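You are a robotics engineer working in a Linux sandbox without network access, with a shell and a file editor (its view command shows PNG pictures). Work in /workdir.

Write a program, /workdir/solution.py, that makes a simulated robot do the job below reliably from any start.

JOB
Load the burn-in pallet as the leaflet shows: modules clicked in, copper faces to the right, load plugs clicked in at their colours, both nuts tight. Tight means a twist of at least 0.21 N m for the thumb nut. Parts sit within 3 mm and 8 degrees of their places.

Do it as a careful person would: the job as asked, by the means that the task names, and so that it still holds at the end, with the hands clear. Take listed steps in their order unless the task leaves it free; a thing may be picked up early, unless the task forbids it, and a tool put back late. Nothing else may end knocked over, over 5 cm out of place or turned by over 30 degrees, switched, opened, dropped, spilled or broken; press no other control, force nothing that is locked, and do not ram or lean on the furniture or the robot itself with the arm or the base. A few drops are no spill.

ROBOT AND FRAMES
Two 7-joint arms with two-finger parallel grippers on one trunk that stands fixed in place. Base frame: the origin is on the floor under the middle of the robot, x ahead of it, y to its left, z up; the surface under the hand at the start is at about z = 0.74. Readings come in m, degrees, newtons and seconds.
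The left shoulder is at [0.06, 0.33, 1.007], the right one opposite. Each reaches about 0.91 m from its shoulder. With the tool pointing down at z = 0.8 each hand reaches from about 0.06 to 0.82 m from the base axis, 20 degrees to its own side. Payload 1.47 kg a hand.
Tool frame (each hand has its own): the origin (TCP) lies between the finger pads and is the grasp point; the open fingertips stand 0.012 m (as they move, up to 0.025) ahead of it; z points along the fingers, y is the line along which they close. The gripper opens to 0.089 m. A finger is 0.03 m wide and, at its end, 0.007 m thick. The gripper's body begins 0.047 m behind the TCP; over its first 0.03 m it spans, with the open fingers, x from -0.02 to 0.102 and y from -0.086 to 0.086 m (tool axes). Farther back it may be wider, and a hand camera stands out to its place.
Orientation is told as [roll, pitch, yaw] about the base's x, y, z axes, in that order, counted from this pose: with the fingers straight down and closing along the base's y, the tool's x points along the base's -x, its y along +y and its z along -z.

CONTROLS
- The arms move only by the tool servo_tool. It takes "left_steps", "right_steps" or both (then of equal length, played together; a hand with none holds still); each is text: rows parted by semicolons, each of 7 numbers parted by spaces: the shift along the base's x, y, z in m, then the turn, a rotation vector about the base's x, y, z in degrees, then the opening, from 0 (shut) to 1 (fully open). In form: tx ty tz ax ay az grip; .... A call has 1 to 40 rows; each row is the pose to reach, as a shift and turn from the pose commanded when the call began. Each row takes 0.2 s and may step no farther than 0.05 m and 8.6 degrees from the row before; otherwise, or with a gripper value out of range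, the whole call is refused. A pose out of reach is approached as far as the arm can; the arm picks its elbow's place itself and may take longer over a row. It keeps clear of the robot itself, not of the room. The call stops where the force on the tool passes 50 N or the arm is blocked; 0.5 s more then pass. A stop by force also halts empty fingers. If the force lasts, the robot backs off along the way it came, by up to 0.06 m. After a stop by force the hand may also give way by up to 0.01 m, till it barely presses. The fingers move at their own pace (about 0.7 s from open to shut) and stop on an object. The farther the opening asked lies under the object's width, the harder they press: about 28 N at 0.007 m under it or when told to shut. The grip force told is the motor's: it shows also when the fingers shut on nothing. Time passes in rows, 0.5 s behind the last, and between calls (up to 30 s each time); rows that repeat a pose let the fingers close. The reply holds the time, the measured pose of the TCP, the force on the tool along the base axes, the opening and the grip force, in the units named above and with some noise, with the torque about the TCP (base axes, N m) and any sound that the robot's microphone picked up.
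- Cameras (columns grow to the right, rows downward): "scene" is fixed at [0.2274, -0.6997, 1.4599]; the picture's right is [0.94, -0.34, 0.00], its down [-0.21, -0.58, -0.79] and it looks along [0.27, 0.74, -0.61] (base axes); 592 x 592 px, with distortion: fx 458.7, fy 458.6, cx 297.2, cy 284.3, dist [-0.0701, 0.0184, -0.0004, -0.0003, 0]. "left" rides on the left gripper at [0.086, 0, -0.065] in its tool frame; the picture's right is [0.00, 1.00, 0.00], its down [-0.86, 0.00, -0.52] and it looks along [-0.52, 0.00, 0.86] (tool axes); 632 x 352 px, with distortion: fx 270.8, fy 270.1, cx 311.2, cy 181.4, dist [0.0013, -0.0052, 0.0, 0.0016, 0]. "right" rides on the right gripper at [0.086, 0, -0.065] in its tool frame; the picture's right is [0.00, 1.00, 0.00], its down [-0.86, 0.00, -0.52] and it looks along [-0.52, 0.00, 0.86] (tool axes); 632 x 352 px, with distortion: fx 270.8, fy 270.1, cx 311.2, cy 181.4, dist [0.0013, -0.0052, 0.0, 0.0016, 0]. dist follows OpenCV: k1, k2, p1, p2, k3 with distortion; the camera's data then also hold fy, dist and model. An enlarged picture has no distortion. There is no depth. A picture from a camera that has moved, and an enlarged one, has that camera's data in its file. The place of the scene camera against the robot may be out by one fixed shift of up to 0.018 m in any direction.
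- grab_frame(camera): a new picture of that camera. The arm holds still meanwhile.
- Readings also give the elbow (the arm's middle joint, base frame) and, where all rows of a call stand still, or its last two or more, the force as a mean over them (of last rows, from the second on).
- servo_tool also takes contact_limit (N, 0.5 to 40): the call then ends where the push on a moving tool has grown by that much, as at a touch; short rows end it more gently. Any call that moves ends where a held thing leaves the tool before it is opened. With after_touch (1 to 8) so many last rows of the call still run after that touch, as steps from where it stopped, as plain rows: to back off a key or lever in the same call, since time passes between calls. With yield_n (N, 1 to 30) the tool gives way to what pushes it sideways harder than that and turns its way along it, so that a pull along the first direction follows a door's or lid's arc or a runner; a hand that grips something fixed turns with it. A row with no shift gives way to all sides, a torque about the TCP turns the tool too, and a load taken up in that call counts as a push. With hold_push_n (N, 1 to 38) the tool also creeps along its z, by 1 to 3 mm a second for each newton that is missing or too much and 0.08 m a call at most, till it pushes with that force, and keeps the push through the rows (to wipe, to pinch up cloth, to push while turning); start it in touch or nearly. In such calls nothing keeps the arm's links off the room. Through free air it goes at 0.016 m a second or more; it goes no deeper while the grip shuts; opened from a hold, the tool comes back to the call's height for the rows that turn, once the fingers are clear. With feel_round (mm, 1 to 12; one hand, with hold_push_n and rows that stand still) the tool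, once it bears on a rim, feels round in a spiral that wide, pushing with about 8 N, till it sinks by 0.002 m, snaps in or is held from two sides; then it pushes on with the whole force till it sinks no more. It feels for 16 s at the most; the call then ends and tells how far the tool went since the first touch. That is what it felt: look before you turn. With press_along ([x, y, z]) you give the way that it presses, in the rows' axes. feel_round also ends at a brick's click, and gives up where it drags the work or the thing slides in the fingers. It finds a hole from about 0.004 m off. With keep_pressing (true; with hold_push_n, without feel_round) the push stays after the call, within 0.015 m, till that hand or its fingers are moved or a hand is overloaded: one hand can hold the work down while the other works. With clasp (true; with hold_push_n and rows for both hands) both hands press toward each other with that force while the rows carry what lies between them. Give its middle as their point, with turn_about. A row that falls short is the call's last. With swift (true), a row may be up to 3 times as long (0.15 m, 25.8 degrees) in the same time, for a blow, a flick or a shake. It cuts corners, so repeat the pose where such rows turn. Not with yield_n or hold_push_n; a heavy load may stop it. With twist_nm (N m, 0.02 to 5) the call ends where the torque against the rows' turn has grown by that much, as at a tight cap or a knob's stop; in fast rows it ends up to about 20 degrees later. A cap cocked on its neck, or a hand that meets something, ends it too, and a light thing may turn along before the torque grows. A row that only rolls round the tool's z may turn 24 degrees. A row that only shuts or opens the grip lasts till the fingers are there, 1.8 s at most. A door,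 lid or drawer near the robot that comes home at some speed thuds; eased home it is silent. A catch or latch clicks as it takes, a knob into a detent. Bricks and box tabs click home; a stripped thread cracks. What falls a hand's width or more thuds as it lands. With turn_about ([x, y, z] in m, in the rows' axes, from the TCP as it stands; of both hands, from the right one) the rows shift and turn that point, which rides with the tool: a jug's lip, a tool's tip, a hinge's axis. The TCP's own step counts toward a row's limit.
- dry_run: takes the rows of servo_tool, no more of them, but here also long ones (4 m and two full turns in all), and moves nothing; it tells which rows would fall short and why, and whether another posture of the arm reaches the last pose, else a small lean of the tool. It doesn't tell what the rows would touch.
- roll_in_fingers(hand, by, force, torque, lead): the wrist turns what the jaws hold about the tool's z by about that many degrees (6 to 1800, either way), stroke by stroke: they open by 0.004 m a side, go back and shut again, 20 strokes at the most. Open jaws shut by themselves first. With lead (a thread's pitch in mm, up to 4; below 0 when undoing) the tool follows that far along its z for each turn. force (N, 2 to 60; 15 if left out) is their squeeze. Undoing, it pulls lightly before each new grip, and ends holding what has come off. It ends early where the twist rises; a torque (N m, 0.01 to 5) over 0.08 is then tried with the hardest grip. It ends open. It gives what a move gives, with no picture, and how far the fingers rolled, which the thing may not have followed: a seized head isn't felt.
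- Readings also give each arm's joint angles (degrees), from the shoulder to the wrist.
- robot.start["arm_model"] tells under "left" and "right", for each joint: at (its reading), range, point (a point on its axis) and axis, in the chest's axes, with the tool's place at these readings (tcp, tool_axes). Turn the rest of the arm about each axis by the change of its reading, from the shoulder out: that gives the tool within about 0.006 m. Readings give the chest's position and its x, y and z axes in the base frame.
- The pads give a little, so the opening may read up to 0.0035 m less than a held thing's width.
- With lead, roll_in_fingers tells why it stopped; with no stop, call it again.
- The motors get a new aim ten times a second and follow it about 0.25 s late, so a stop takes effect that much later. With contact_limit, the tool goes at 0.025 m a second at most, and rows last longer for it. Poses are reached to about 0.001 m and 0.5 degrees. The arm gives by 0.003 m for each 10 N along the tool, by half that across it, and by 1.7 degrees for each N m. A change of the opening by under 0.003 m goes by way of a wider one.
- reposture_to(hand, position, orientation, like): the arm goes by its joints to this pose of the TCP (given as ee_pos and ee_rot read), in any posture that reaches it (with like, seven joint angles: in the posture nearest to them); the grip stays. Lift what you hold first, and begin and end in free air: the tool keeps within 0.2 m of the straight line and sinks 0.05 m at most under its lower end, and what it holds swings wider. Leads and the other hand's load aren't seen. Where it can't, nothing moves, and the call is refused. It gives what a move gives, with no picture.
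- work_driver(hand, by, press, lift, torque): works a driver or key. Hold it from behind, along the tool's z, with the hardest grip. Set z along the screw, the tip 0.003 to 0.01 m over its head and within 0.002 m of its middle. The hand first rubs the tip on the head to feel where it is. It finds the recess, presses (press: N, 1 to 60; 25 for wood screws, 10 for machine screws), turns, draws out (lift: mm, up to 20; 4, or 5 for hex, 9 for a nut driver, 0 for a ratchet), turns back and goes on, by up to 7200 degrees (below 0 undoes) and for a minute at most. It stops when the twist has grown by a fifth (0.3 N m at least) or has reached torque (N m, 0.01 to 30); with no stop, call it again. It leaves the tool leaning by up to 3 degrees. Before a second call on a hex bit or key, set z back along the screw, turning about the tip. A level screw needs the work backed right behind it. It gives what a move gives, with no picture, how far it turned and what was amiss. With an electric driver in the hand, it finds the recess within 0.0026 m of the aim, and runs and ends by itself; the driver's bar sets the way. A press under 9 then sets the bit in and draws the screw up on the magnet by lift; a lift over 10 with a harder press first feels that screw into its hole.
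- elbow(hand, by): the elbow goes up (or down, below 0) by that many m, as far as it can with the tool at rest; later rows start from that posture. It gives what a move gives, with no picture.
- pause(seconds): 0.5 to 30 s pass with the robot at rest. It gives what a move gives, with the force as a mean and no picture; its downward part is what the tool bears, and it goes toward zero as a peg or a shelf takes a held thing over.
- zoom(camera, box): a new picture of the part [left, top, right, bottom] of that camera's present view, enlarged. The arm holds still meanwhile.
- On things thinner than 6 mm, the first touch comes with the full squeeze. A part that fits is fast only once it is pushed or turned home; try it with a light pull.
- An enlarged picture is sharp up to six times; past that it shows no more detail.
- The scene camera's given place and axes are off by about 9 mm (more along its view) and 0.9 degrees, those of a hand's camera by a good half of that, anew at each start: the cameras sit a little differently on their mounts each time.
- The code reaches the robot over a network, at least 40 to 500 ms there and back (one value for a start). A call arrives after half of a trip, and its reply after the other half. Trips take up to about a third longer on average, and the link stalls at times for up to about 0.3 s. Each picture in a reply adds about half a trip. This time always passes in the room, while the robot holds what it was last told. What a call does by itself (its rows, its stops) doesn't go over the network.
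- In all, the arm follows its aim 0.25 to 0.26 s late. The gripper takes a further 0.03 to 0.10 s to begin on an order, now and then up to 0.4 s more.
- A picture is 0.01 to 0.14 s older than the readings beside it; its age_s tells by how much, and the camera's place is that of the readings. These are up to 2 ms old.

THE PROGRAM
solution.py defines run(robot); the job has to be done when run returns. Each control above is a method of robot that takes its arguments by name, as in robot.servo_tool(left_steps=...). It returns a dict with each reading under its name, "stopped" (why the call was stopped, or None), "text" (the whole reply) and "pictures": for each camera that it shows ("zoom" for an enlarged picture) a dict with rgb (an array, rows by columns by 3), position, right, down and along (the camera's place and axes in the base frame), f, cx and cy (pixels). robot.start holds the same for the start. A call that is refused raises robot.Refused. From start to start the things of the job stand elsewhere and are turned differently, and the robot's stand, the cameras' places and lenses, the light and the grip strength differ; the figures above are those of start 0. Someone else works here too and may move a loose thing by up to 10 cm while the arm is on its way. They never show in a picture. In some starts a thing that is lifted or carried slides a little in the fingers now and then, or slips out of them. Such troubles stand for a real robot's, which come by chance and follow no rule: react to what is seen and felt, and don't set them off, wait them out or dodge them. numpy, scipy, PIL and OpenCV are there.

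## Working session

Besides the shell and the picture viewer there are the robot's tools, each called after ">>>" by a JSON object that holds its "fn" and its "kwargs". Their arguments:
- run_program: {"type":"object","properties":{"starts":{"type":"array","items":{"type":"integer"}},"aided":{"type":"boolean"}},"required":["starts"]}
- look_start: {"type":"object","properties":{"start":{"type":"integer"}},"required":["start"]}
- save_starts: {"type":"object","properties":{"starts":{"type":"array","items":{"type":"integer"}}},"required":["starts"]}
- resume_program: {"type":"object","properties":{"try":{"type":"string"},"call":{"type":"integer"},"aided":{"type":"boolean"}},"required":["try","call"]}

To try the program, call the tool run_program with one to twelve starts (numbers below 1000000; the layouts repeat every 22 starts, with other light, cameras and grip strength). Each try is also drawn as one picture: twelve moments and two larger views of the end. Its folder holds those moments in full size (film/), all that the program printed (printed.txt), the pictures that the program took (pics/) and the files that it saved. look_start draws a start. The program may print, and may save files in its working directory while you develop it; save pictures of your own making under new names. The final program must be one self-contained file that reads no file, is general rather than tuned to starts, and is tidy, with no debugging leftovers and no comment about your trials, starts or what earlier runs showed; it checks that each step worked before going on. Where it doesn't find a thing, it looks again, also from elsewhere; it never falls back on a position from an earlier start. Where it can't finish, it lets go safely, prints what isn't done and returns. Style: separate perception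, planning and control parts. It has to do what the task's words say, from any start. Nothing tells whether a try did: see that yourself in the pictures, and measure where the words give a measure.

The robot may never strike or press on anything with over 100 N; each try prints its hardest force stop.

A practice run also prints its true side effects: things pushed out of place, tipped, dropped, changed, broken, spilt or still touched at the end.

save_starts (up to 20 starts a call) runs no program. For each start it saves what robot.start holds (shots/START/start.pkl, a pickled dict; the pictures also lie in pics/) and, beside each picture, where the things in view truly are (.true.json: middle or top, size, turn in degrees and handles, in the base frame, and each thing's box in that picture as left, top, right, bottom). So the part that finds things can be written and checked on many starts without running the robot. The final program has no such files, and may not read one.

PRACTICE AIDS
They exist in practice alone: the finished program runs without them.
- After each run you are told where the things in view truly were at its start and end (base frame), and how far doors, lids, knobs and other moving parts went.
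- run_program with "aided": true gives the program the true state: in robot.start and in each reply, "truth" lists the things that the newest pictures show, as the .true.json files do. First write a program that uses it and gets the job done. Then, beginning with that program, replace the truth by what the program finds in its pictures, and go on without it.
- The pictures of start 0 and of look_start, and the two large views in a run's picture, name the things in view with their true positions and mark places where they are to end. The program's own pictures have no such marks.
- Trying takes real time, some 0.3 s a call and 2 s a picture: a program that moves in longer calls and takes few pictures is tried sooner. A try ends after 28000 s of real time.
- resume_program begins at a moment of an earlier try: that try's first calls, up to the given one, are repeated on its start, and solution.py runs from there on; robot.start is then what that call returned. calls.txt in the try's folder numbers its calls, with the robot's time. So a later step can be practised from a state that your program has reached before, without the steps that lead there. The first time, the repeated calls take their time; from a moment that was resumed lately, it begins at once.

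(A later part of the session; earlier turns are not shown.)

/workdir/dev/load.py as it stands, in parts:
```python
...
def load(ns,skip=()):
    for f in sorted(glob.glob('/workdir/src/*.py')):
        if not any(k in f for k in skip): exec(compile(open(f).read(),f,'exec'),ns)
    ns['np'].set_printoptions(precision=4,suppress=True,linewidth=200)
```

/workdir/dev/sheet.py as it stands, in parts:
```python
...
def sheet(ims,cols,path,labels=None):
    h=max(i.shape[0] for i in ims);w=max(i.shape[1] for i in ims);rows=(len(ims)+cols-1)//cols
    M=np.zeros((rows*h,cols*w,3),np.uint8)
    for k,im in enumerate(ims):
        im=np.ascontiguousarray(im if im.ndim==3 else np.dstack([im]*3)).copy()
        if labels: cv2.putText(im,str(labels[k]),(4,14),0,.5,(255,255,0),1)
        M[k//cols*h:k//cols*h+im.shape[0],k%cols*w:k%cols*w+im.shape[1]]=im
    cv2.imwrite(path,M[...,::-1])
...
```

```bash
cd /workdir; cat dev/ba.py dev/fit_pallet.py dev/fit_parts.py dev/fit_leaf.py dev/sheet.py dev/load.py; cat dev/xlib.py
```

```text
"""Bundle adjustment with free dimensions (development)."""
import os;os.environ['OPENBLAS_NUM_THREADS']='1'
import sys,itertools,pickle,cv2,numpy as np
from scipy.spatial.transform import Rotation
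from scipy.optimize import least_squares
from scipy import ndimage
np.set_printoptions(precision=4,suppress=True,linewidth=200)
exec(open('/workdir/src/10_geometry.py').read()); exec(open('/workdir/dev/shapes_dev.py').read())
R0=np.diag([-1.,1,-1])
NOM=Pose([.086,0,-.065],np.c_[[0,1,0],[-.8563,0,-.5165],[-.5165,0,.8563]])
def cam_given(s,src):
    if src=='cam':
        C=np.c_[s['right'],s['down'],s['along']];u,_,v=np.linalg.svd(C);return Pose(s['position'],u@v)
    r=s['reading'];h=s['cam'];return Pose(r[h+'_ee_pos'],Rotation.from_euler('xyz',r[h+'_ee_rot'],degrees=True).as_matrix()@R0)*NOM
def proj(s,C,P,fs=0):
    v=(P-C.p)@C.R; return np.c_[s['cx']+s['f']*(1+fs)*v[:,0]/v[:,2],s['cy']+s['f']*(1+fs)*v[:,1]/v[:,2]]
def search(img,uv,n,con,reach):
    o=np.arange(-reach-3,reach+3.01,.5);t=n[:,::-1]*[-1,1];prof=0
    for k in (-1.,0,1.):
        q=(uv+k*t)[:,None]+o[None,:,None]*n[:,None];prof=prof+cv2.remap(img,q[...,0].astype('f4'),q[...,1].astype('f4'),cv2.INTER_LINEAR,borderMode=cv2.BORDER_REPLICATE)/3
    d=ndimage.gaussian_filter1d(prof,1.8,axis=1,order=1)*2
    s=np.where(con[:,None]!=0,np.maximum(0,con[:,None]*d.mean(2)),np.sqrt((d**2).mean(2)))
    pk=np.zeros_like(s,bool);pk[:,1:-1]=(s[:,1:-1]>s[:,:-2])&(s[:,1:-1]>=s[:,2:]);pk&=np.abs(o)<=reach
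    sc=np.where(pk,s/(s+4)*np.exp(-.5*(o/reach)**2),0);i=np.clip(sc.argmax(1),1,len(o)-2);r=np.arange(len(i))
    a,b,c=s[r,i-1],s[r,i],s[r,i+1]
    off=o[i]+.5*np.clip(.5*(a-c)/np.minimum(a-2*b+c,-1e-6),-1,1)
    return off,np.where(sc[r,i]>0,b*b/(b*b+9),0)
def adjust(shots,build,dims,free,pose,mount,src='cam',fit_mount=True,fit_f=False,reaches=(6,4,3,2,1.5,1,1),pose_free=(0,1,2,5),verbose=True):
    """mount: 7 numbers. dims: dict. Numeric Jacobians by dims on the same sample points."""
    dims=dict(dims);mount=np.array(mount,float)
    for rm in reaches:
        sh=build(dims);D=[]
        for k in free:
            s2=build({**dims,k:dims[k]+1e-4});assert len(s2.points)==len(sh.points),k
            s2.solids=s2.solids[:0];D.append(s2)
        J=[];res=[];W=[];per=[]
        for s in shots:
            C=cam_given(s,src)*Pose().nudged(mount[:6]);eye=pose.inverse()(C.p)
            P,T,A,con=sh.seen_from(eye);X=pose(P);uv=proj(s,C,X,mount[6]);z=(X-C.p)@C.R[:,2]
            t=unit(proj(s,C,pose(P+1e-4*T),mount[6])-uv);n=t[:,::-1]*[-1,1]
            n*=np.sign(((proj(s,C,pose(P+1e-4*A),mount[6])-uv)*n).sum(1)+1e-12)[:,None]
            H,Wd=s['rgb'].shape[:2];ok=(uv[:,0]>4)&(uv[:,0]<Wd-5)&(uv[:,1]>4)&(uv[:,1]<H-5)&(z>0)
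            if ok.sum()<5: per.append(0);continue
            px=s['f']/np.median(z[ok])*1e-3;reach=max(2.,rm*px)
            off,w=search(s['rgb'].astype('f4'),uv[ok],n[ok],con[ok],reach)
            f=lambda uv2:((uv2-uv)*n).sum(1)[ok]
            cols=[]
            for i in pose_free: cols.append(f(proj(s,C,pose.nudged(np.eye(6)[i]*1e-6)(P),mount[6]))/1e-6)
            for i in range(6): cols.append(f(proj(s,C*Pose().nudged(np.eye(6)[i]*1e-6),X,mount[6]))/1e-6*fit_mount)
            cols.append(f(proj(s,C,X,mount[6]+1e-6))/1e-6*fit_f)
            for s2 in D:
                (s2.seen_from(eye) if s2.radius.any() and not np.array_equal(s2.radius,sh.radius) else None);P2=s2._all[sh._keep] if not np.array_equal(s2.radius,sh.radius) else P+(s2.points-sh.points)[sh._keep];cols.append(f(proj(s,C,pose(P2),mount[6]))/1e-4 if len(P2)==len(P) else np.zeros(ok.sum()))
            J.append(np.array(cols).T/px);res.append(off/px);W.append(w);per.append(round(float(np.median(np.abs(off[w>.3]))/px),2))
            s['_dbg']=(uv[ok],n[ok],off,w)
        J=np.vstack(J);res=np.hstack(res);W=np.hstack(W);x=np.zeros(J.shape[1])
        for it in range(10):
            w=W/(1+((res-J@x)/(.25*rm))**2)
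            x=np.linalg.solve((J*w[:,None]).T@J+np.eye(len(x))*.05,(J*w[:,None]).T@res)
        tw=np.zeros(6);k=len(pose_free);tw[list(pose_free)]=x[:k];pose=pose.nudged(tw);mount+=x[k:k+7]
        for i,kk in enumerate(free): dims[kk]+=x[k+7+i]
    if verbose:
        print('pose',pose.p,rotation_vector(pose.R),'mount mm',mount[:3]*1e3,'deg',np.degrees(mount[3:6]),'f',mount[6]);print({k:round(float(dims[k]),2) for k in free});print(per)
    return dims,pose,mount
def overlay(s,scale=1):
    im=cv2.resize(s['rgb'],None,fx=scale,fy=scale,interpolation=cv2.INTER_CUBIC)
    if '_dbg' in s:
        for (u,v),w in zip(s['_dbg'][0],s['_dbg'][3]): cv2.circle(im,(int(((u+.5)*scale-.5)*16),int(((v+.5)*scale-.5)*16)),14,(255,0,255) if w>.3 else (255,255,0),-1,cv2.LINE_AA,4)
    return im
import sys; sys.path.insert(0,'/workdir/dev')
from ba import *; from sheet import sheet
def build(d):
    g=type('D',(),d);s=Shape(3.013);zb=g.zb
    s.solid((-170,-85,0),(170,85,zb))
    s.rectangle((0,0,zb),(g.hx,0,0),(0,g.hy,0))
    for sx in (-1,1):
        for sy in (-1,1): s.circle((sx*g.scx,sy*g.scy,g.scz),g.scr,contrast=-1)
        s.rod((sx*g.stx,g.sty,zb+10),(sx*g.stx,g.sty,80),g.str_)
        s.circle((sx*g.stx,g.sty,g.stz),g.st2)
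    for i in range(-2,3):
        x=i*g.pitch
        s.solid((x-g.sw,g.sy-g.sd,zb),(x+g.sw,g.sy+g.sd,g.sz));s.rectangle((x,g.sy,g.sz),(g.sw,0,0),(0,g.sd,0))
        for k in (-1,1): s.circle((x+k*g.hp,g.sy,g.sz),g.hr,contrast=1)
        s.rectangle((x,g.ly,zb),(g.lw,0,0),(0,g.ld,0))
        for k in (-3,-1,1,3): s.circle((x,g.my+k*g.cp,g.cz),g.cr)
        for k in (-1,1):
            s.line((x+k*g.fw,g.my-20,g.fz),(x+k*g.fw,g.my+20,g.fz),k*X_AXIS,Z_AXIS,contrast=-1)
            for m in (-1,1):
                ys=sorted([g.my+m*g.w0,g.my+m*g.w1]);xs=sorted([x+k*(g.ww-3),x+k*g.ww])
                s.solid((xs[0],ys[0],zb),(xs[1],ys[1],g.wz))
                s.line((x+k*g.ww,ys[0],g.wz),(x+k*g.ww,ys[1],g.wz),k*X_AXIS,Z_AXIS,contrast=-1)
                s.line((x+k*g.wc,ys[0],g.wz),(x+k*g.wc,ys[1],g.wz),k*X_AXIS,Z_AXIS) if g.inner else 0
            ys=sorted([g.my+k*(g.w1-3),g.my+k*g.w1]);s.solid((x-g.ww,ys[0],zb),(x+g.ww,ys[1],g.wz))
            s.line((x-12,g.my+k*g.w1,g.wz),(x+12,g.my+k*g.w1,g.wz),k*Y_AXIS,Z_AXIS,contrast=-1)
    return s.finish()
D=dict(zb=10,hx=170,hy=85,scx=162,scy=76.5,scz=11,scr=3,stx=151,sty=25,str_=4,stz=106,st2=3.5,pitch=52.8,sw=18,sd=10,sy=-58,sz=26,hp=9.5,hr=2.5,ly=-77,lw=18,ld=6,my=25,cp=10,cz=13,cr=1.6,fw=13.8,fz=13,ww=13.8,w0=21,w1=48.5,wz=28,wc=11.7,inner=0)
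D.update(hx=169,hy=84,scx=160,scy=75,scz=10.5,scr=2.8,stx=150,sty=25,str_=3.85,stz=102,st2=3,pitch=52,sz=25.5,hr=2.15,ly=-76,lw=18.1,ld=6.1,cz=14,cr=1.5,fw=13.6,fz=13.4,ww=13.9,w1=48.9,wz=29.8)
if __name__=='__main__':
  for run,p in (('004_start0',flat_pose(.604,.122,.74,-91)),('004_start3',flat_pose(.6,.125,.74,-93))):
    S=pickle.load(open(f'runs/{run}/shots.pkl','rb'));sh=[S[i] for i in (1,2,3,4,5,6,7,9,11,12,14,15,16)]
    big=[S[i] for i in (1,9,11,14,15)]
    d,p,m=adjust(big,build,D,[],p,np.zeros(7),reaches=(10,8,6,6,4,4,3,3,2,2,1,1),pose_free=(0,1,2,5))
    free=['scz','str_','stz','st2','sz','sw','sd','cz','fw','fz','ww','w1','wz','hx','hy','lw','ld']
    d,p,m=adjust(sh,build,d,free,p,m,reaches=(1.5,1,1))
    for src in ('cam','tool'):
        print(src);_,p2,m2=adjust(big,build,d,[],p,m,src=src,reaches=(1.5,1,1,1),pose_free=range(6))
        for s in big:
            _,p3,_=adjust([s],build,d,[],p2,m2,src=src,fit_mount=False,reaches=(1,1),pose_free=range(6),verbose=False)
            print('    ',(p3.p-p2.p)*1e3,rotation_vector(p3.R@p2.R.T))
    adjust(sh,build,d,[],p,m,reaches=(1,),verbose=False)
  sheet([overlay(S[i],1.5) for i in (2,11,12,16)],2,'/tmp/m.png')
import sys; sys.path.insert(0,'/workdir/dev')
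from ba import *; from sheet import sheet
S=pickle.load(open('runs/005_start22/shots.pkl','rb'));M=pickle.load(open('dev/m22.pkl','rb'))
G=lambda d:type('D',(),d)
def module(d):
    g=G(d);s=Shape(2.017);s.box((-g.a,-g.l,0),(9,g.l,g.h),radius=1)
    s.rectangle((g.lx,g.ly,g.h),(g.lw,0,0),(0,g.ll,0),contrast=-1)
    s.line((g.cx,g.c0,g.h),(g.cx,g.c1,g.h),X_AXIS,Z_AXIS);s.line((4,g.c1,g.h),(10,g.c1,g.h),Y_AXIS,Z_AXIS);s.line((8,g.c0,g.h),(10,g.c0,g.h),-Y_AXIS,Z_AXIS,contrast=-1)
    s.line((g.px,-44,g.h-1),(g.px,30,g.h-1),X_AXIS,Z_AXIS)
    return s.finish()
def sink(d):
    g=G(d);s=Shape(2.017)
    for i in range(-3,4):
        y=i*g.p;s.solid((-g.w,y-g.t,38),(g.w,y+g.t,g.h))
        for k in (-1,1):
            s.solid(*sorted([(k*13,y-g.t,0),(k*g.w,y+g.t,38)]))
            s.line((-g.w,y+k*g.t,g.h),(g.w,y+k*g.t,g.h),k*Y_AXIS,Z_AXIS,contrast=-1)
            s.line((k*g.w,y-g.t,g.h),(k*g.w,y+g.t,g.h),k*X_AXIS,Z_AXIS)
    e=3*g.p+g.t
    s.solid((-13,-20,g.cz),(13,20,38))
    for k in (-1,1):
        s.solid(*sorted([(k*g.c,-20,0),(k*13,20,38)]))
        for m in (-1,1):
            s.line((k*g.w,m*e,0),(k*g.w,m*e,g.h),k*X_AXIS,m*Y_AXIS)
            s.line((k*g.c,m*e,3),(k*g.c,m*e,g.cz),-k*X_AXIS,m*Y_AXIS)
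            s.line((k*g.c,m*e,0),(k*g.w,m*e,0),-Z_AXIS,m*Y_AXIS)
        s.line((-g.c,k*e,g.cz),(g.c,k*e,g.cz),-Z_AXIS,k*Y_AXIS)
    return s.finish()
def plug(d):   # lying: x width, y toward the top end, z up
    g=G(d);s=Shape(1.517);s.box((-g.w,-g.l,0),(g.w,g.l,g.h),radius=g.r)
    for k in (-1,1):
        s.rod((k*g.p,-g.l-1,g.pz),(k*g.p,-g.l-10,g.pz),g.pr)
        s.line((k*g.p-.5,-g.e,g.pz),(k*g.p+.5,-g.e,g.pz),-Y_AXIS,Z_AXIS)
    return s.finish()
def cyl(d):
    g=G(d);s=Shape(1.517);s.circle((0,0,g.h),g.r,rim=True);s.circle((0,0,g.h),g.hr,contrast=1);s.circle((0,0,0),g.r,-Z_AXIS,rim=True);s.rod((0,0,1),(0,0,g.h-1),g.r);k=g.r*.7;s.solid((-k,-k,0),(k,k,g.h))
    return s.finish()
def rack(d):
    g=G(d);s=Shape(2.517);s.solid((-g.w,-g.l,0),(g.w,g.l,g.h));s.rectangle((0,0,g.h),(g.w,0,0),(0,g.l,0),contrast=-1)
    for i in (-2,-1,1,2):
        for k in (-1,1): s.circle((k*9.5,i*g.p,g.h),g.hr,contrast=1)
    s.box((-16,-8,g.h),(16,8,g.top),radius=1.5,bottom=False)
    return s.finish()
def bar(d):
    g=G(d);s=Shape(3.017);s.solid((-g.l,-g.w,0),(g.l,g.w,g.h));s.rectangle((0,0,g.h),(g.l,0,0),(0,g.w,0))
    for k in (-1,1): s.circle((k*g.p,0,g.h),g.hr,contrast=1)
    return s.finish()
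def ray(s,uv,z):
    C=cam_given(s,'cam')*Pose().nudged(M[s['cam']][:6]);v=C.R@[(uv[0]-s['cx'])/s['f'],(uv[1]-s['cy'])/s['f'],1];return C.p+v*(z-C.p[2])/v[2]
n=ray(S[4],(130,268),.753);k=ray(S[8],(310,195),.79);print(n,k)
jobs=[(module,dict(a=9,l=45,h=42,lx=0,ly=0,lw=7.5,ll=41,cx=10.5,c0=32,c1=45,px=10),flat_pose(.489,.388,.741,87),range(41,46),'a l h lx ly lw ll cx c0 c1 px'),
(sink,dict(p=6.5,t=.8,w=19,h=54,c=10,cz=35),flat_pose(.424,.03,.741,-160),range(15,19),'p t w h c cz'),
(plug,dict(w=16,l=14,h=16,r=1.5,p=9.5,pz=8,pr=2,e=28),flat_pose(.570,-.309,.741,-98),range(11,15),'w l h p pz pr e'),
(cyl,dict(r=13,h=12,hr=4),flat_pose(n[0],n[1],.741),(4,5,6,7,8,9,10),'r h hr'),
(cyl,dict(r=11,h=66,hr=5),flat_pose(.604,.51,.741),(46,47,48),'r h hr'),
(rack,dict(w=20,l=92,h=21,p=38,hr=3,top=49),flat_pose(k[0],k[1],.741,0),(8,9,10),'w l h p hr top'),
(bar,dict(l=165,w=14,h=12,p=150,hr=5),flat_pose(.723,.13,.741,-90),(49,50,51,52,54),'l w h p hr')]
ims=[]
for b,d,p,idx,free in jobs:
    print(b.__name__);sh=[S[i] for i in idx];m=M[sh[0]['cam']];pf=(0,1) if b is cyl else (0,1,5)
    _,p,_=adjust(sh,b,d,[],p,m,fit_mount=False,reaches=(5,4,3,2,2) if b is not sink else (2,2,2),pose_free=pf,verbose=False)
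    adjust(sh,b,d,free.split(),p,m,fit_mount=False,reaches=(3,2,2,1.5,1,1,1) if b is not sink else (1.5,1.5,1,1),pose_free=pf)
    ims+=[overlay(s) for s in sh[:2]]
sheet(ims[:12],3,'/tmp/m.png')
import sys; sys.path.insert(0,'/workdir/dev')
from ba import *; from sheet import sheet
S=pickle.load(open('runs/005_start22/shots.pkl','rb'));M=pickle.load(open('dev/m22.pkl','rb'))
def ray(s,uv):
    C=cam_given(s,'cam')*Pose().nudged(M[s['cam']][:6]);return C.p,C.R@[(uv[0]-s['cx'])/s['f'],(uv[1]-s['cy'])/s['f'],1]
def at(s,uv,k,val):
    c,v=ray(s,uv);return c+v*(val-c[k])/v[k]
bl=at(S[54],(203,207),2,.742);br=at(S[54],(441,207),2,.742);tl=at(S[54],(145,5),1,bl[1]);tr=at(S[54],(516,8),1,br[1]);print(bl,br,tl,tr)
def leaf(d):
    g=type('D',(),d);s=Shape(6.017);u=np.array([g.dx,0,g.dz-g.z0])/2
    s.rectangle(np.array([0,0,g.z0])+u,u,(0,g.w,0),contrast=-1);s.solid((500,0,0),(501,1,1));return s.finish()
m=(bl+br)/2;t=(tl+tr)/2
adjust([S[54],S[55],S[49],S[51]],leaf,dict(dx=(t-m)[0]*1e3,dz=(t[2]-.74)*1e3,z0=2,w=(bl-br)[1]*500),['dx','dz','w','z0'],flat_pose(m[0],m[1],.7395,0),M['left'],fit_mount=False,reaches=(8,6,4,4,3,2,2),pose_free=(0,1,5))
import sys,pickle,cv2,numpy as np
def sheet(ims,cols,path,labels=None):
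    h=max(i.shape[0] for i in ims);w=max(i.shape[1] for i in ims);rows=(len(ims)+cols-1)//cols
    M=np.zeros((rows*h,cols*w,3),np.uint8)
    for k,im in enumerate(ims):
        im=np.ascontiguousarray(im if im.ndim==3 else np.dstack([im]*3)).copy()
        if labels: cv2.putText(im,str(labels[k]),(4,14),0,.5,(255,255,0),1)
        M[k//cols*h:k//cols*h+im.shape[0],k%cols*w:k%cols*w+im.shape[1]]=im
    cv2.imwrite(path,M[...,::-1])
if __name__=='__main__':
    S=pickle.load(open(sys.argv[1]+'/shots.pkl','rb'));cols=int(sys.argv[2])
    idx=eval('list(%s)'%sys.argv[3]) if len(sys.argv)>3 else range(len(S))
    sheet([S[i]['rgb'] for i in idx],cols,'/tmp/m.png',['%d %s'%(i,S[i]['name']) for i in idx])
"""Executes the source parts into the importing module (development)."""
import os,glob
os.environ['OPENBLAS_NUM_THREADS']='1'
def load(ns,skip=()):
    for f in sorted(glob.glob('/workdir/src/*.py')):
        if not any(k in f for k in skip): exec(compile(open(f).read(),f,'exec'),ns)
    ns['np'].set_printoptions(precision=4,suppress=True,linewidth=200)
"""Exploration helpers (development only)."""
import numpy as np, pickle, time
from scipy.spatial.transform import Rotation as Rot
np.set_printoptions(precision=4, suppress=True, linewidth=200)
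R0=np.diag([-1.,1,-1])
def Rx(a): return Rot.from_euler('x',a,degrees=True).as_matrix()
def Ry(a): return Rot.from_euler('y',a,degrees=True).as_matrix()
def Rz(a): return Rot.from_euler('z',a,degrees=True).as_matrix()
def ori(yaw,tilt=0,side=0): return Rz(yaw)@Ry(tilt)@Rx(side)@R0
def rpy(R): return Rot.from_matrix(R@R0).as_euler('xyz',degrees=True)
def from_rpy(e): return Rot.from_euler('xyz',e,degrees=True).as_matrix()@R0
SH={'left':np.array([.06,.33,1.007]),'right':np.array([.06,-.33,1.007])}
E=np.array([.0525,0,.293]);F=np.array([-.0775,0,.3425]);T6=np.array([-.076,0,.2468])
LIM=np.array([[-175,175],[-116,118],[-175,175],[-3,181],[-175,175],[-95,178],[-175,175.]])
def ik(hand,p,R):
    out=[]
    for q7 in np.arange(-170,171,2.):
        R6=R@np.diag([-1,-1,1])@Rz(-q7); d=p-R6@T6-SH[hand]
        c=(d@d-E@E-F@F)/(2*np.linalg.norm(E)*np.linalg.norm(F))
        if abs(c)>1: continue
        q4=22.91+np.degrees(np.arccos(c)); W4=Ry(-q4)@E+F; d6=R6.T@d
        s=-d6[1]/W4[0]
        if abs(s)>1: continue
        q5=np.arcsin(s)
        q6=np.degrees(np.arctan2(W4[0]*np.cos(q5),W4[2])-np.arctan2(d6[0],d6[2])); q6=(q6+180)%360-180
        q5=np.degrees(q5)
        R3=R6@Ry(-q6)@Rz(-q5)@Ry(-q4)
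        a,b,c=Rot.from_matrix(R3).as_euler('ZYZ',degrees=True)
        for q in ([a,b,c],[(a+360)%360-180,-b,(c+360)%360-180]):
            q=np.array(q+[q4,q5,q6,q7])
            if hand=='left': q=q*[-1,1,-1,1,-1,1,-1]
            if np.all(q>LIM[:,0]+3) and np.all(q<LIM[:,1]-3): out.append((abs(q5)+.2*abs(q[2]),q))
    return min(out,key=lambda t:t[0])[1] if out else None
CAMP=np.array([.086,0,-.065]); CAMA=np.array([-.5165,0,.8563])
class X:
    def __init__(s,robot):
        s.r=robot; s.last=robot.start; s.grip={'left':1,'right':1}; s.n=0; s.f=open('log.txt','w'); s.shots=[]
    def log(s,*a): print(*a,file=s.f,flush=True)
    def pose(s,h): return np.array(s.last[h+'_ee_pos']),from_rpy(s.last[h+'_ee_rot'])
    def rep(s,h,tag=''):
        r=s.last; p=np.array(r[h+'_ee_pos'])
        if getattr(s,'frame',None): p=s.frame(p)
        extra=[l[:110] for l in r['text'].split('\n') if not l.startswith(('left_','right_','chest','time_s','left joints','right joints','stops so far'))]
        s.log('%-14s'%tag,h[0],r['time_s'],np.round(p,4 if not getattr(s,'frame',None) else 1),r[h+'_ee_rot'],'F',r.get(h+'_mean force') or r[h+'_force'],'T',r[h+'_ft_torque'],'w',r[h+'_gripper_width'],r[h+'_grip_force'],extra or '')
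    def jump(s,h,p,R):
        q=ik(h,np.array(p),R)
        kw={} if q is None else dict(like=[float(v) for v in q])
        s.last=s.r.reposture_to(hand=h,position=[float(v) for v in p],orientation=[float(v) for v in rpy(R)],**kw); s.rep(h,'jump')
    def rows(s,h,rows,tag='',**kw):
        txt=';'.join(' '.join('%.5f'%v for v in r) for r in rows); s.grip[h]=rows[-1][6]
        s.last=s.r.servo_tool(**{h+'_steps':txt},**kw); s.rep(h,tag); return s.last
    def move(s,h,p=None,R=None,grip=None,step=.045,hold=1,tag='move',**kw):
        p0,Ra=s.pose(h); p=p0 if p is None else np.array(p); R=Ra if R is None else R
        return s.rel(h,p-p0,Rot.from_matrix(R@Ra.T).as_rotvec(degrees=True),grip,step,hold,tag,**kw)
    def rel(s,h,d,rv=(0,0,0),grip=None,step=.045,hold=1,tag='rel',**kw):
        d=np.array(d,float);rv=np.array(rv,float)
        n=max(1,int(np.ceil(max(np.linalg.norm(d)/step,np.linalg.norm(rv)/8.2))))
        g=s.grip[h] if grip is None else grip
        return s.rows(h,[[*(d*min(1,i/n)),*(rv*min(1,i/n)),g] for i in range(1,n+1+hold)],tag,**kw)
    def fingers(s,h,w): return s.rows(h,[[0,0,0,0,0,0,max(0,min(1,w/.089))]]*2,'grip')
    def view_pose(s,T,d,R): return np.array(T)-d*(R@CAMA)-R@CAMP,R
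    def look(s,h,T,d,R,jump=False):
        p,R=s.view_pose(T,d,R)
        (s.jump if jump else s.move)(h,p,R)
        s.last=s.r.pause(seconds=.5)
    def shot(s,cam,name,z=1,c=None):
        if z==1: r=s.r.grab_frame(camera=cam); pic=r['pictures'][cam]
        else:
            W,H=(592,592) if cam=='scene' else (632,352)
            c=c if c is not None else (W/2,H/2)
            x=min(max(c[0],W/2/z),W-W/2/z);y=min(max(c[1],H/2/z),H-H/2/z)
            r=s.r.zoom(camera=cam,box=[int(round(v)) for v in (x-W/2/z,y-H/2/z,x+W/2/z,y+H/2/z)]); pic=r['pictures']['zoom']
        pic=dict(pic); pic['cam']=cam; pic['name']=name; pic['reading']={k:v for k,v in s.last.items() if k not in('pictures','text','truth','arm_model')}; pic['truth']=r.get('truth')
        s.shots.append(pic); pickle.dump(s.shots,open('shots.pkl','wb'))
        return pic
    def shot_at(s,cam,name,z,P):
        if cam=='scene': q=s.r.start['pictures'].get('scene') or s.scene; v=np.array(P)-q['position']; c=(q['cx']+q['f']*(v@q['right'])/(v@q['along']),q['cy']+q['f']*(v@q['down'])/(v@q['along']))
        else:
            p,R=s.pose(cam); v=R.T@(np.array(P)-p)-CAMP; dn=np.array([-.8563,0,-.5165]); c=(311.2+270.8*v[1]/(v@CAMA),181.4+270.1*(v@dn)/(v@CAMA))
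        return s.shot(cam,name,z,c)

class Y(X):
    """Tracks the commanded pose."""
    def __init__(s,robot):
        super().__init__(robot); s.C={h:list(s.pose(h)) for h in ('left','right')}
    def jump(s,h,p,R): super().jump(h,p,R); s.C[h]=[np.array(p,float),R]
    def rows(s,h,rows,tag='',**kw):
        r=super().rows(h,rows,tag,**kw)
        if r['stopped'] or 'hold_push_n' in kw or 'out of reach' in r['text']: s.C[h]=list(s.pose(h))
        else: s.C[h]=[s.C[h][0]+rows[-1][:3],Rot.from_rotvec(rows[-1][3:6],degrees=True).as_matrix()@s.C[h][1]]
        return r
    def move(s,h,p=None,R=None,grip=None,step=.045,hold=0,tag='move',**kw):
        p0,Ra=s.C[h]; p=p0 if p is None else np.array(p); R=Ra if R is None else R
        return s.rel(h,p-p0,Rot.from_matrix(R@Ra.T).as_rotvec(degrees=True),grip,step,hold,tag,**kw)
    def full(s): s.log('    ',[l for l in s.last['text'].split('\n') if not l.startswith(('left_','right_','chest','time_s','left joints','right joints','stops so far'))])
    def down(s,h,dz,lim,tag,step=.005): s.rel(h,[0,0,-dz],step=step,hold=0,contact_limit=lim,tag=tag)
    def feel(s,h,N,w,n=3,**kw): s.rows(h,[[0,0,0,0,0,0,0]]*n,'feel',hold_push_n=N,feel_round=w,**kw)
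    def push(s,h,N,n=10,**kw): s.rows(h,[[0,0,0,0,0,0,0]]*n,'push %d'%N,hold_push_n=N,**kw)
```

View /workdir/start0/pics/000_scene.png

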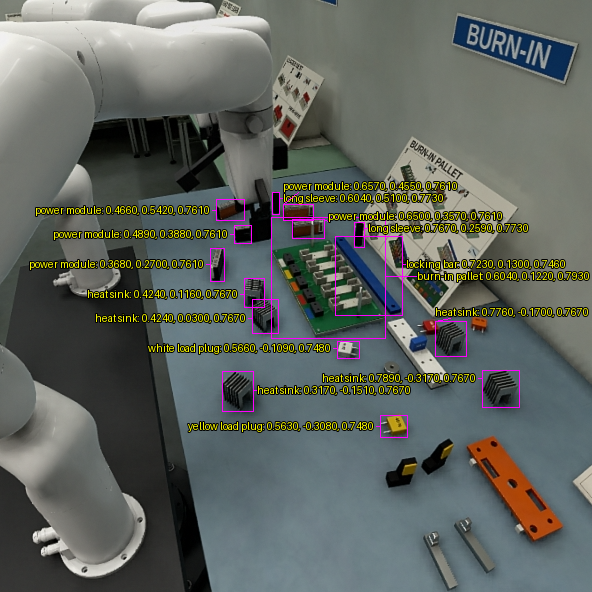

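```bash
cd /workdir; cat > dev/sheet2.py <<'E'
import sys,pickle; sys.path.insert(0,'/workdir/dev')
from sheet import sheet
S=pickle.load(open('/workdir/data/shots%s.pkl'%sys.argv[1],'rb'));cols=int(sys.argv[2]);idx=eval('list(%s)'%sys.argv[3])
sheet([S[i]['rgb'] for i in idx],cols,'/tmp/m.png',['%d %s'%(i,S[i]['name']) for i in idx])
E
python3 dev/sheet2.py 3 3 "[2,1,0,3,4,5,13,14,15,12,11,10]"; python3 -c "
import pickle
for t in pickle.load(open('data/truth3.pkl','rb')): print(t)"
```

```text
{'name': 'burn-in pallet', 'centre': [0.6, 0.125, 0.793], 'size': [0.34, 0.17, 0.106], 'yaw': -93.0, 'tilt': 0, 'foot_top_z': [0.74, 0.846]}
{'name': 'locking bar', 'centre': [0.755, 0.124, 0.746], 'size': [0.33, 0.028, 0.012], 'yaw': -88.0, 'tilt': 0, 'foot_top_z': [0.74, 0.752]}
{'name': 'heat sink', 'centre': [0.532, -0.185, 0.767], 'size': [0.038, 0.041, 0.054], 'yaw': -100.0, 'tilt': 0, 'foot_top_z': [0.74, 0.794]}
{'name': 'heat sink', 'centre': [0.417, 0.184, 0.767], 'size': [0.038, 0.041, 0.054], 'yaw': -89.0, 'tilt': 0, 'foot_top_z': [0.74, 0.794]}
{'name': 'heat sink', 'centre': [0.365, -0.146, 0.767], 'size': [0.038, 0.041, 0.054], 'yaw': -64.0, 'tilt': 0, 'foot_top_z': [0.74, 0.794]}
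{'name': 'heat sink', 'centre': [0.689, -0.352, 0.767], 'size': [0.038, 0.041, 0.054], 'yaw': 158.0, 'tilt': 0, 'foot_top_z': [0.74, 0.794]}
{'name': 'heat sink', 'centre': [0.34, -0.037, 0.767], 'size': [0.038, 0.041, 0.054], 'yaw': -130.0, 'tilt': 0, 'foot_top_z': [0.74, 0.794]}
{'name': 'long sleeve', 'centre': [0.611, 0.551, 0.773], 'size': [0.022, 0.022, 0.066], 'yaw': -43.0, 'tilt': 0, 'foot_top_z': [0.74, 0.806]}
{'name': 'long sleeve', 'centre': [0.346, 0.431, 0.773], 'size': [0.022, 0.022, 0.066], 'yaw': -61.0, 'tilt': 0, 'foot_top_z': [0.74, 0.806]}
{'name': 'power module', 'centre': [0.365, 0.318, 0.761], 'size': [0.02, 0.09, 0.042], 'yaw': 69.0, 'tilt': 0, 'foot_top_z': [0.74, 0.782]}
{'name': 'power module', 'centre': [0.551, 0.358, 0.761], 'size': [0.02, 0.09, 0.042], 'yaw': -73.0, 'tilt': 0, 'foot_top_z': [0.74, 0.782]}
{'name': 'power module', 'centre': [0.427, 0.4, 0.761], 'size': [0.02, 0.09, 0.042], 'yaw': 98.0, 'tilt': 0, 'foot_top_z': [0.74, 0.782]}
{'name': 'power module', 'centre': [0.669, 0.374, 0.761], 'size': [0.02, 0.09, 0.042], 'yaw': -92.0, 'tilt': 0, 'foot_top_z': [0.74, 0.782]}
{'name': 'power module', 'centre': [0.664, 0.423, 0.761], 'size': [0.02, 0.09, 0.042], 'yaw': 88.0, 'tilt': 0, 'foot_top_z': [0.74, 0.782]}
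{'name': 'white load plug', 'centre': [0.505, -0.09, 0.748], 'size': [0.032, 0.016, 0.042], 'yaw': -160.0, 'tilt': 90, 'foot_top_z': [0.74, 0.756]}
{'name': 'yellow load plug', 'centre': [0.617, -0.174, 0.748], 'size': [0.032, 0.016, 0.042], 'yaw': -110.0, 'tilt': 90, 'foot_top_z': [0.74, 0.756]}
```

View /tmp/m.png

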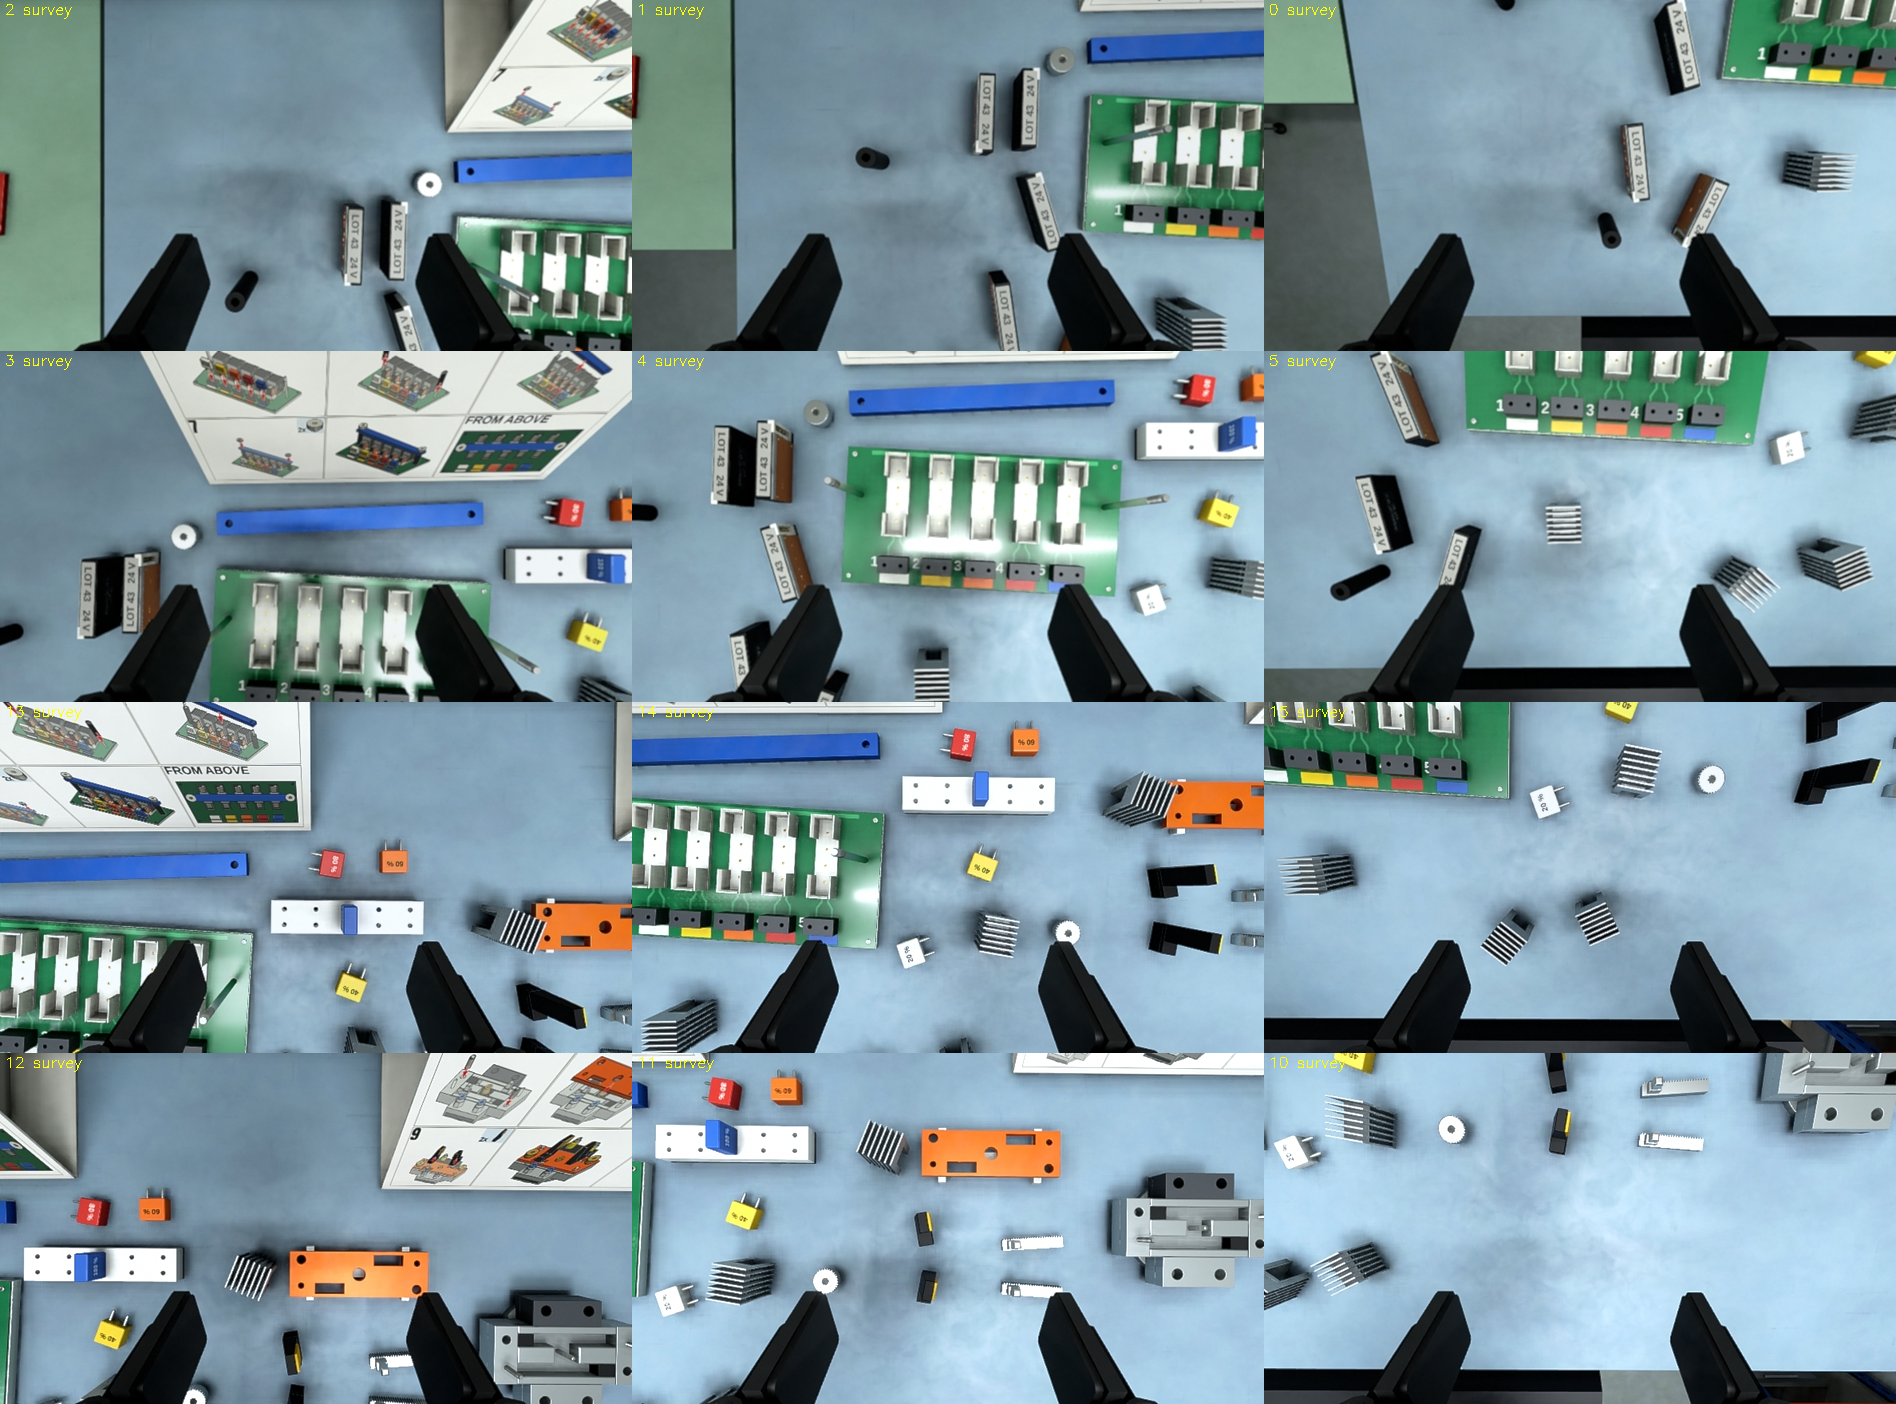

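```bash
cd /workdir; python3 dev/sheet.py runs/005_start22 3 "[41,42,43,44,15,16,17,12,13,5,7,47]"
```

```text
(no output)
```

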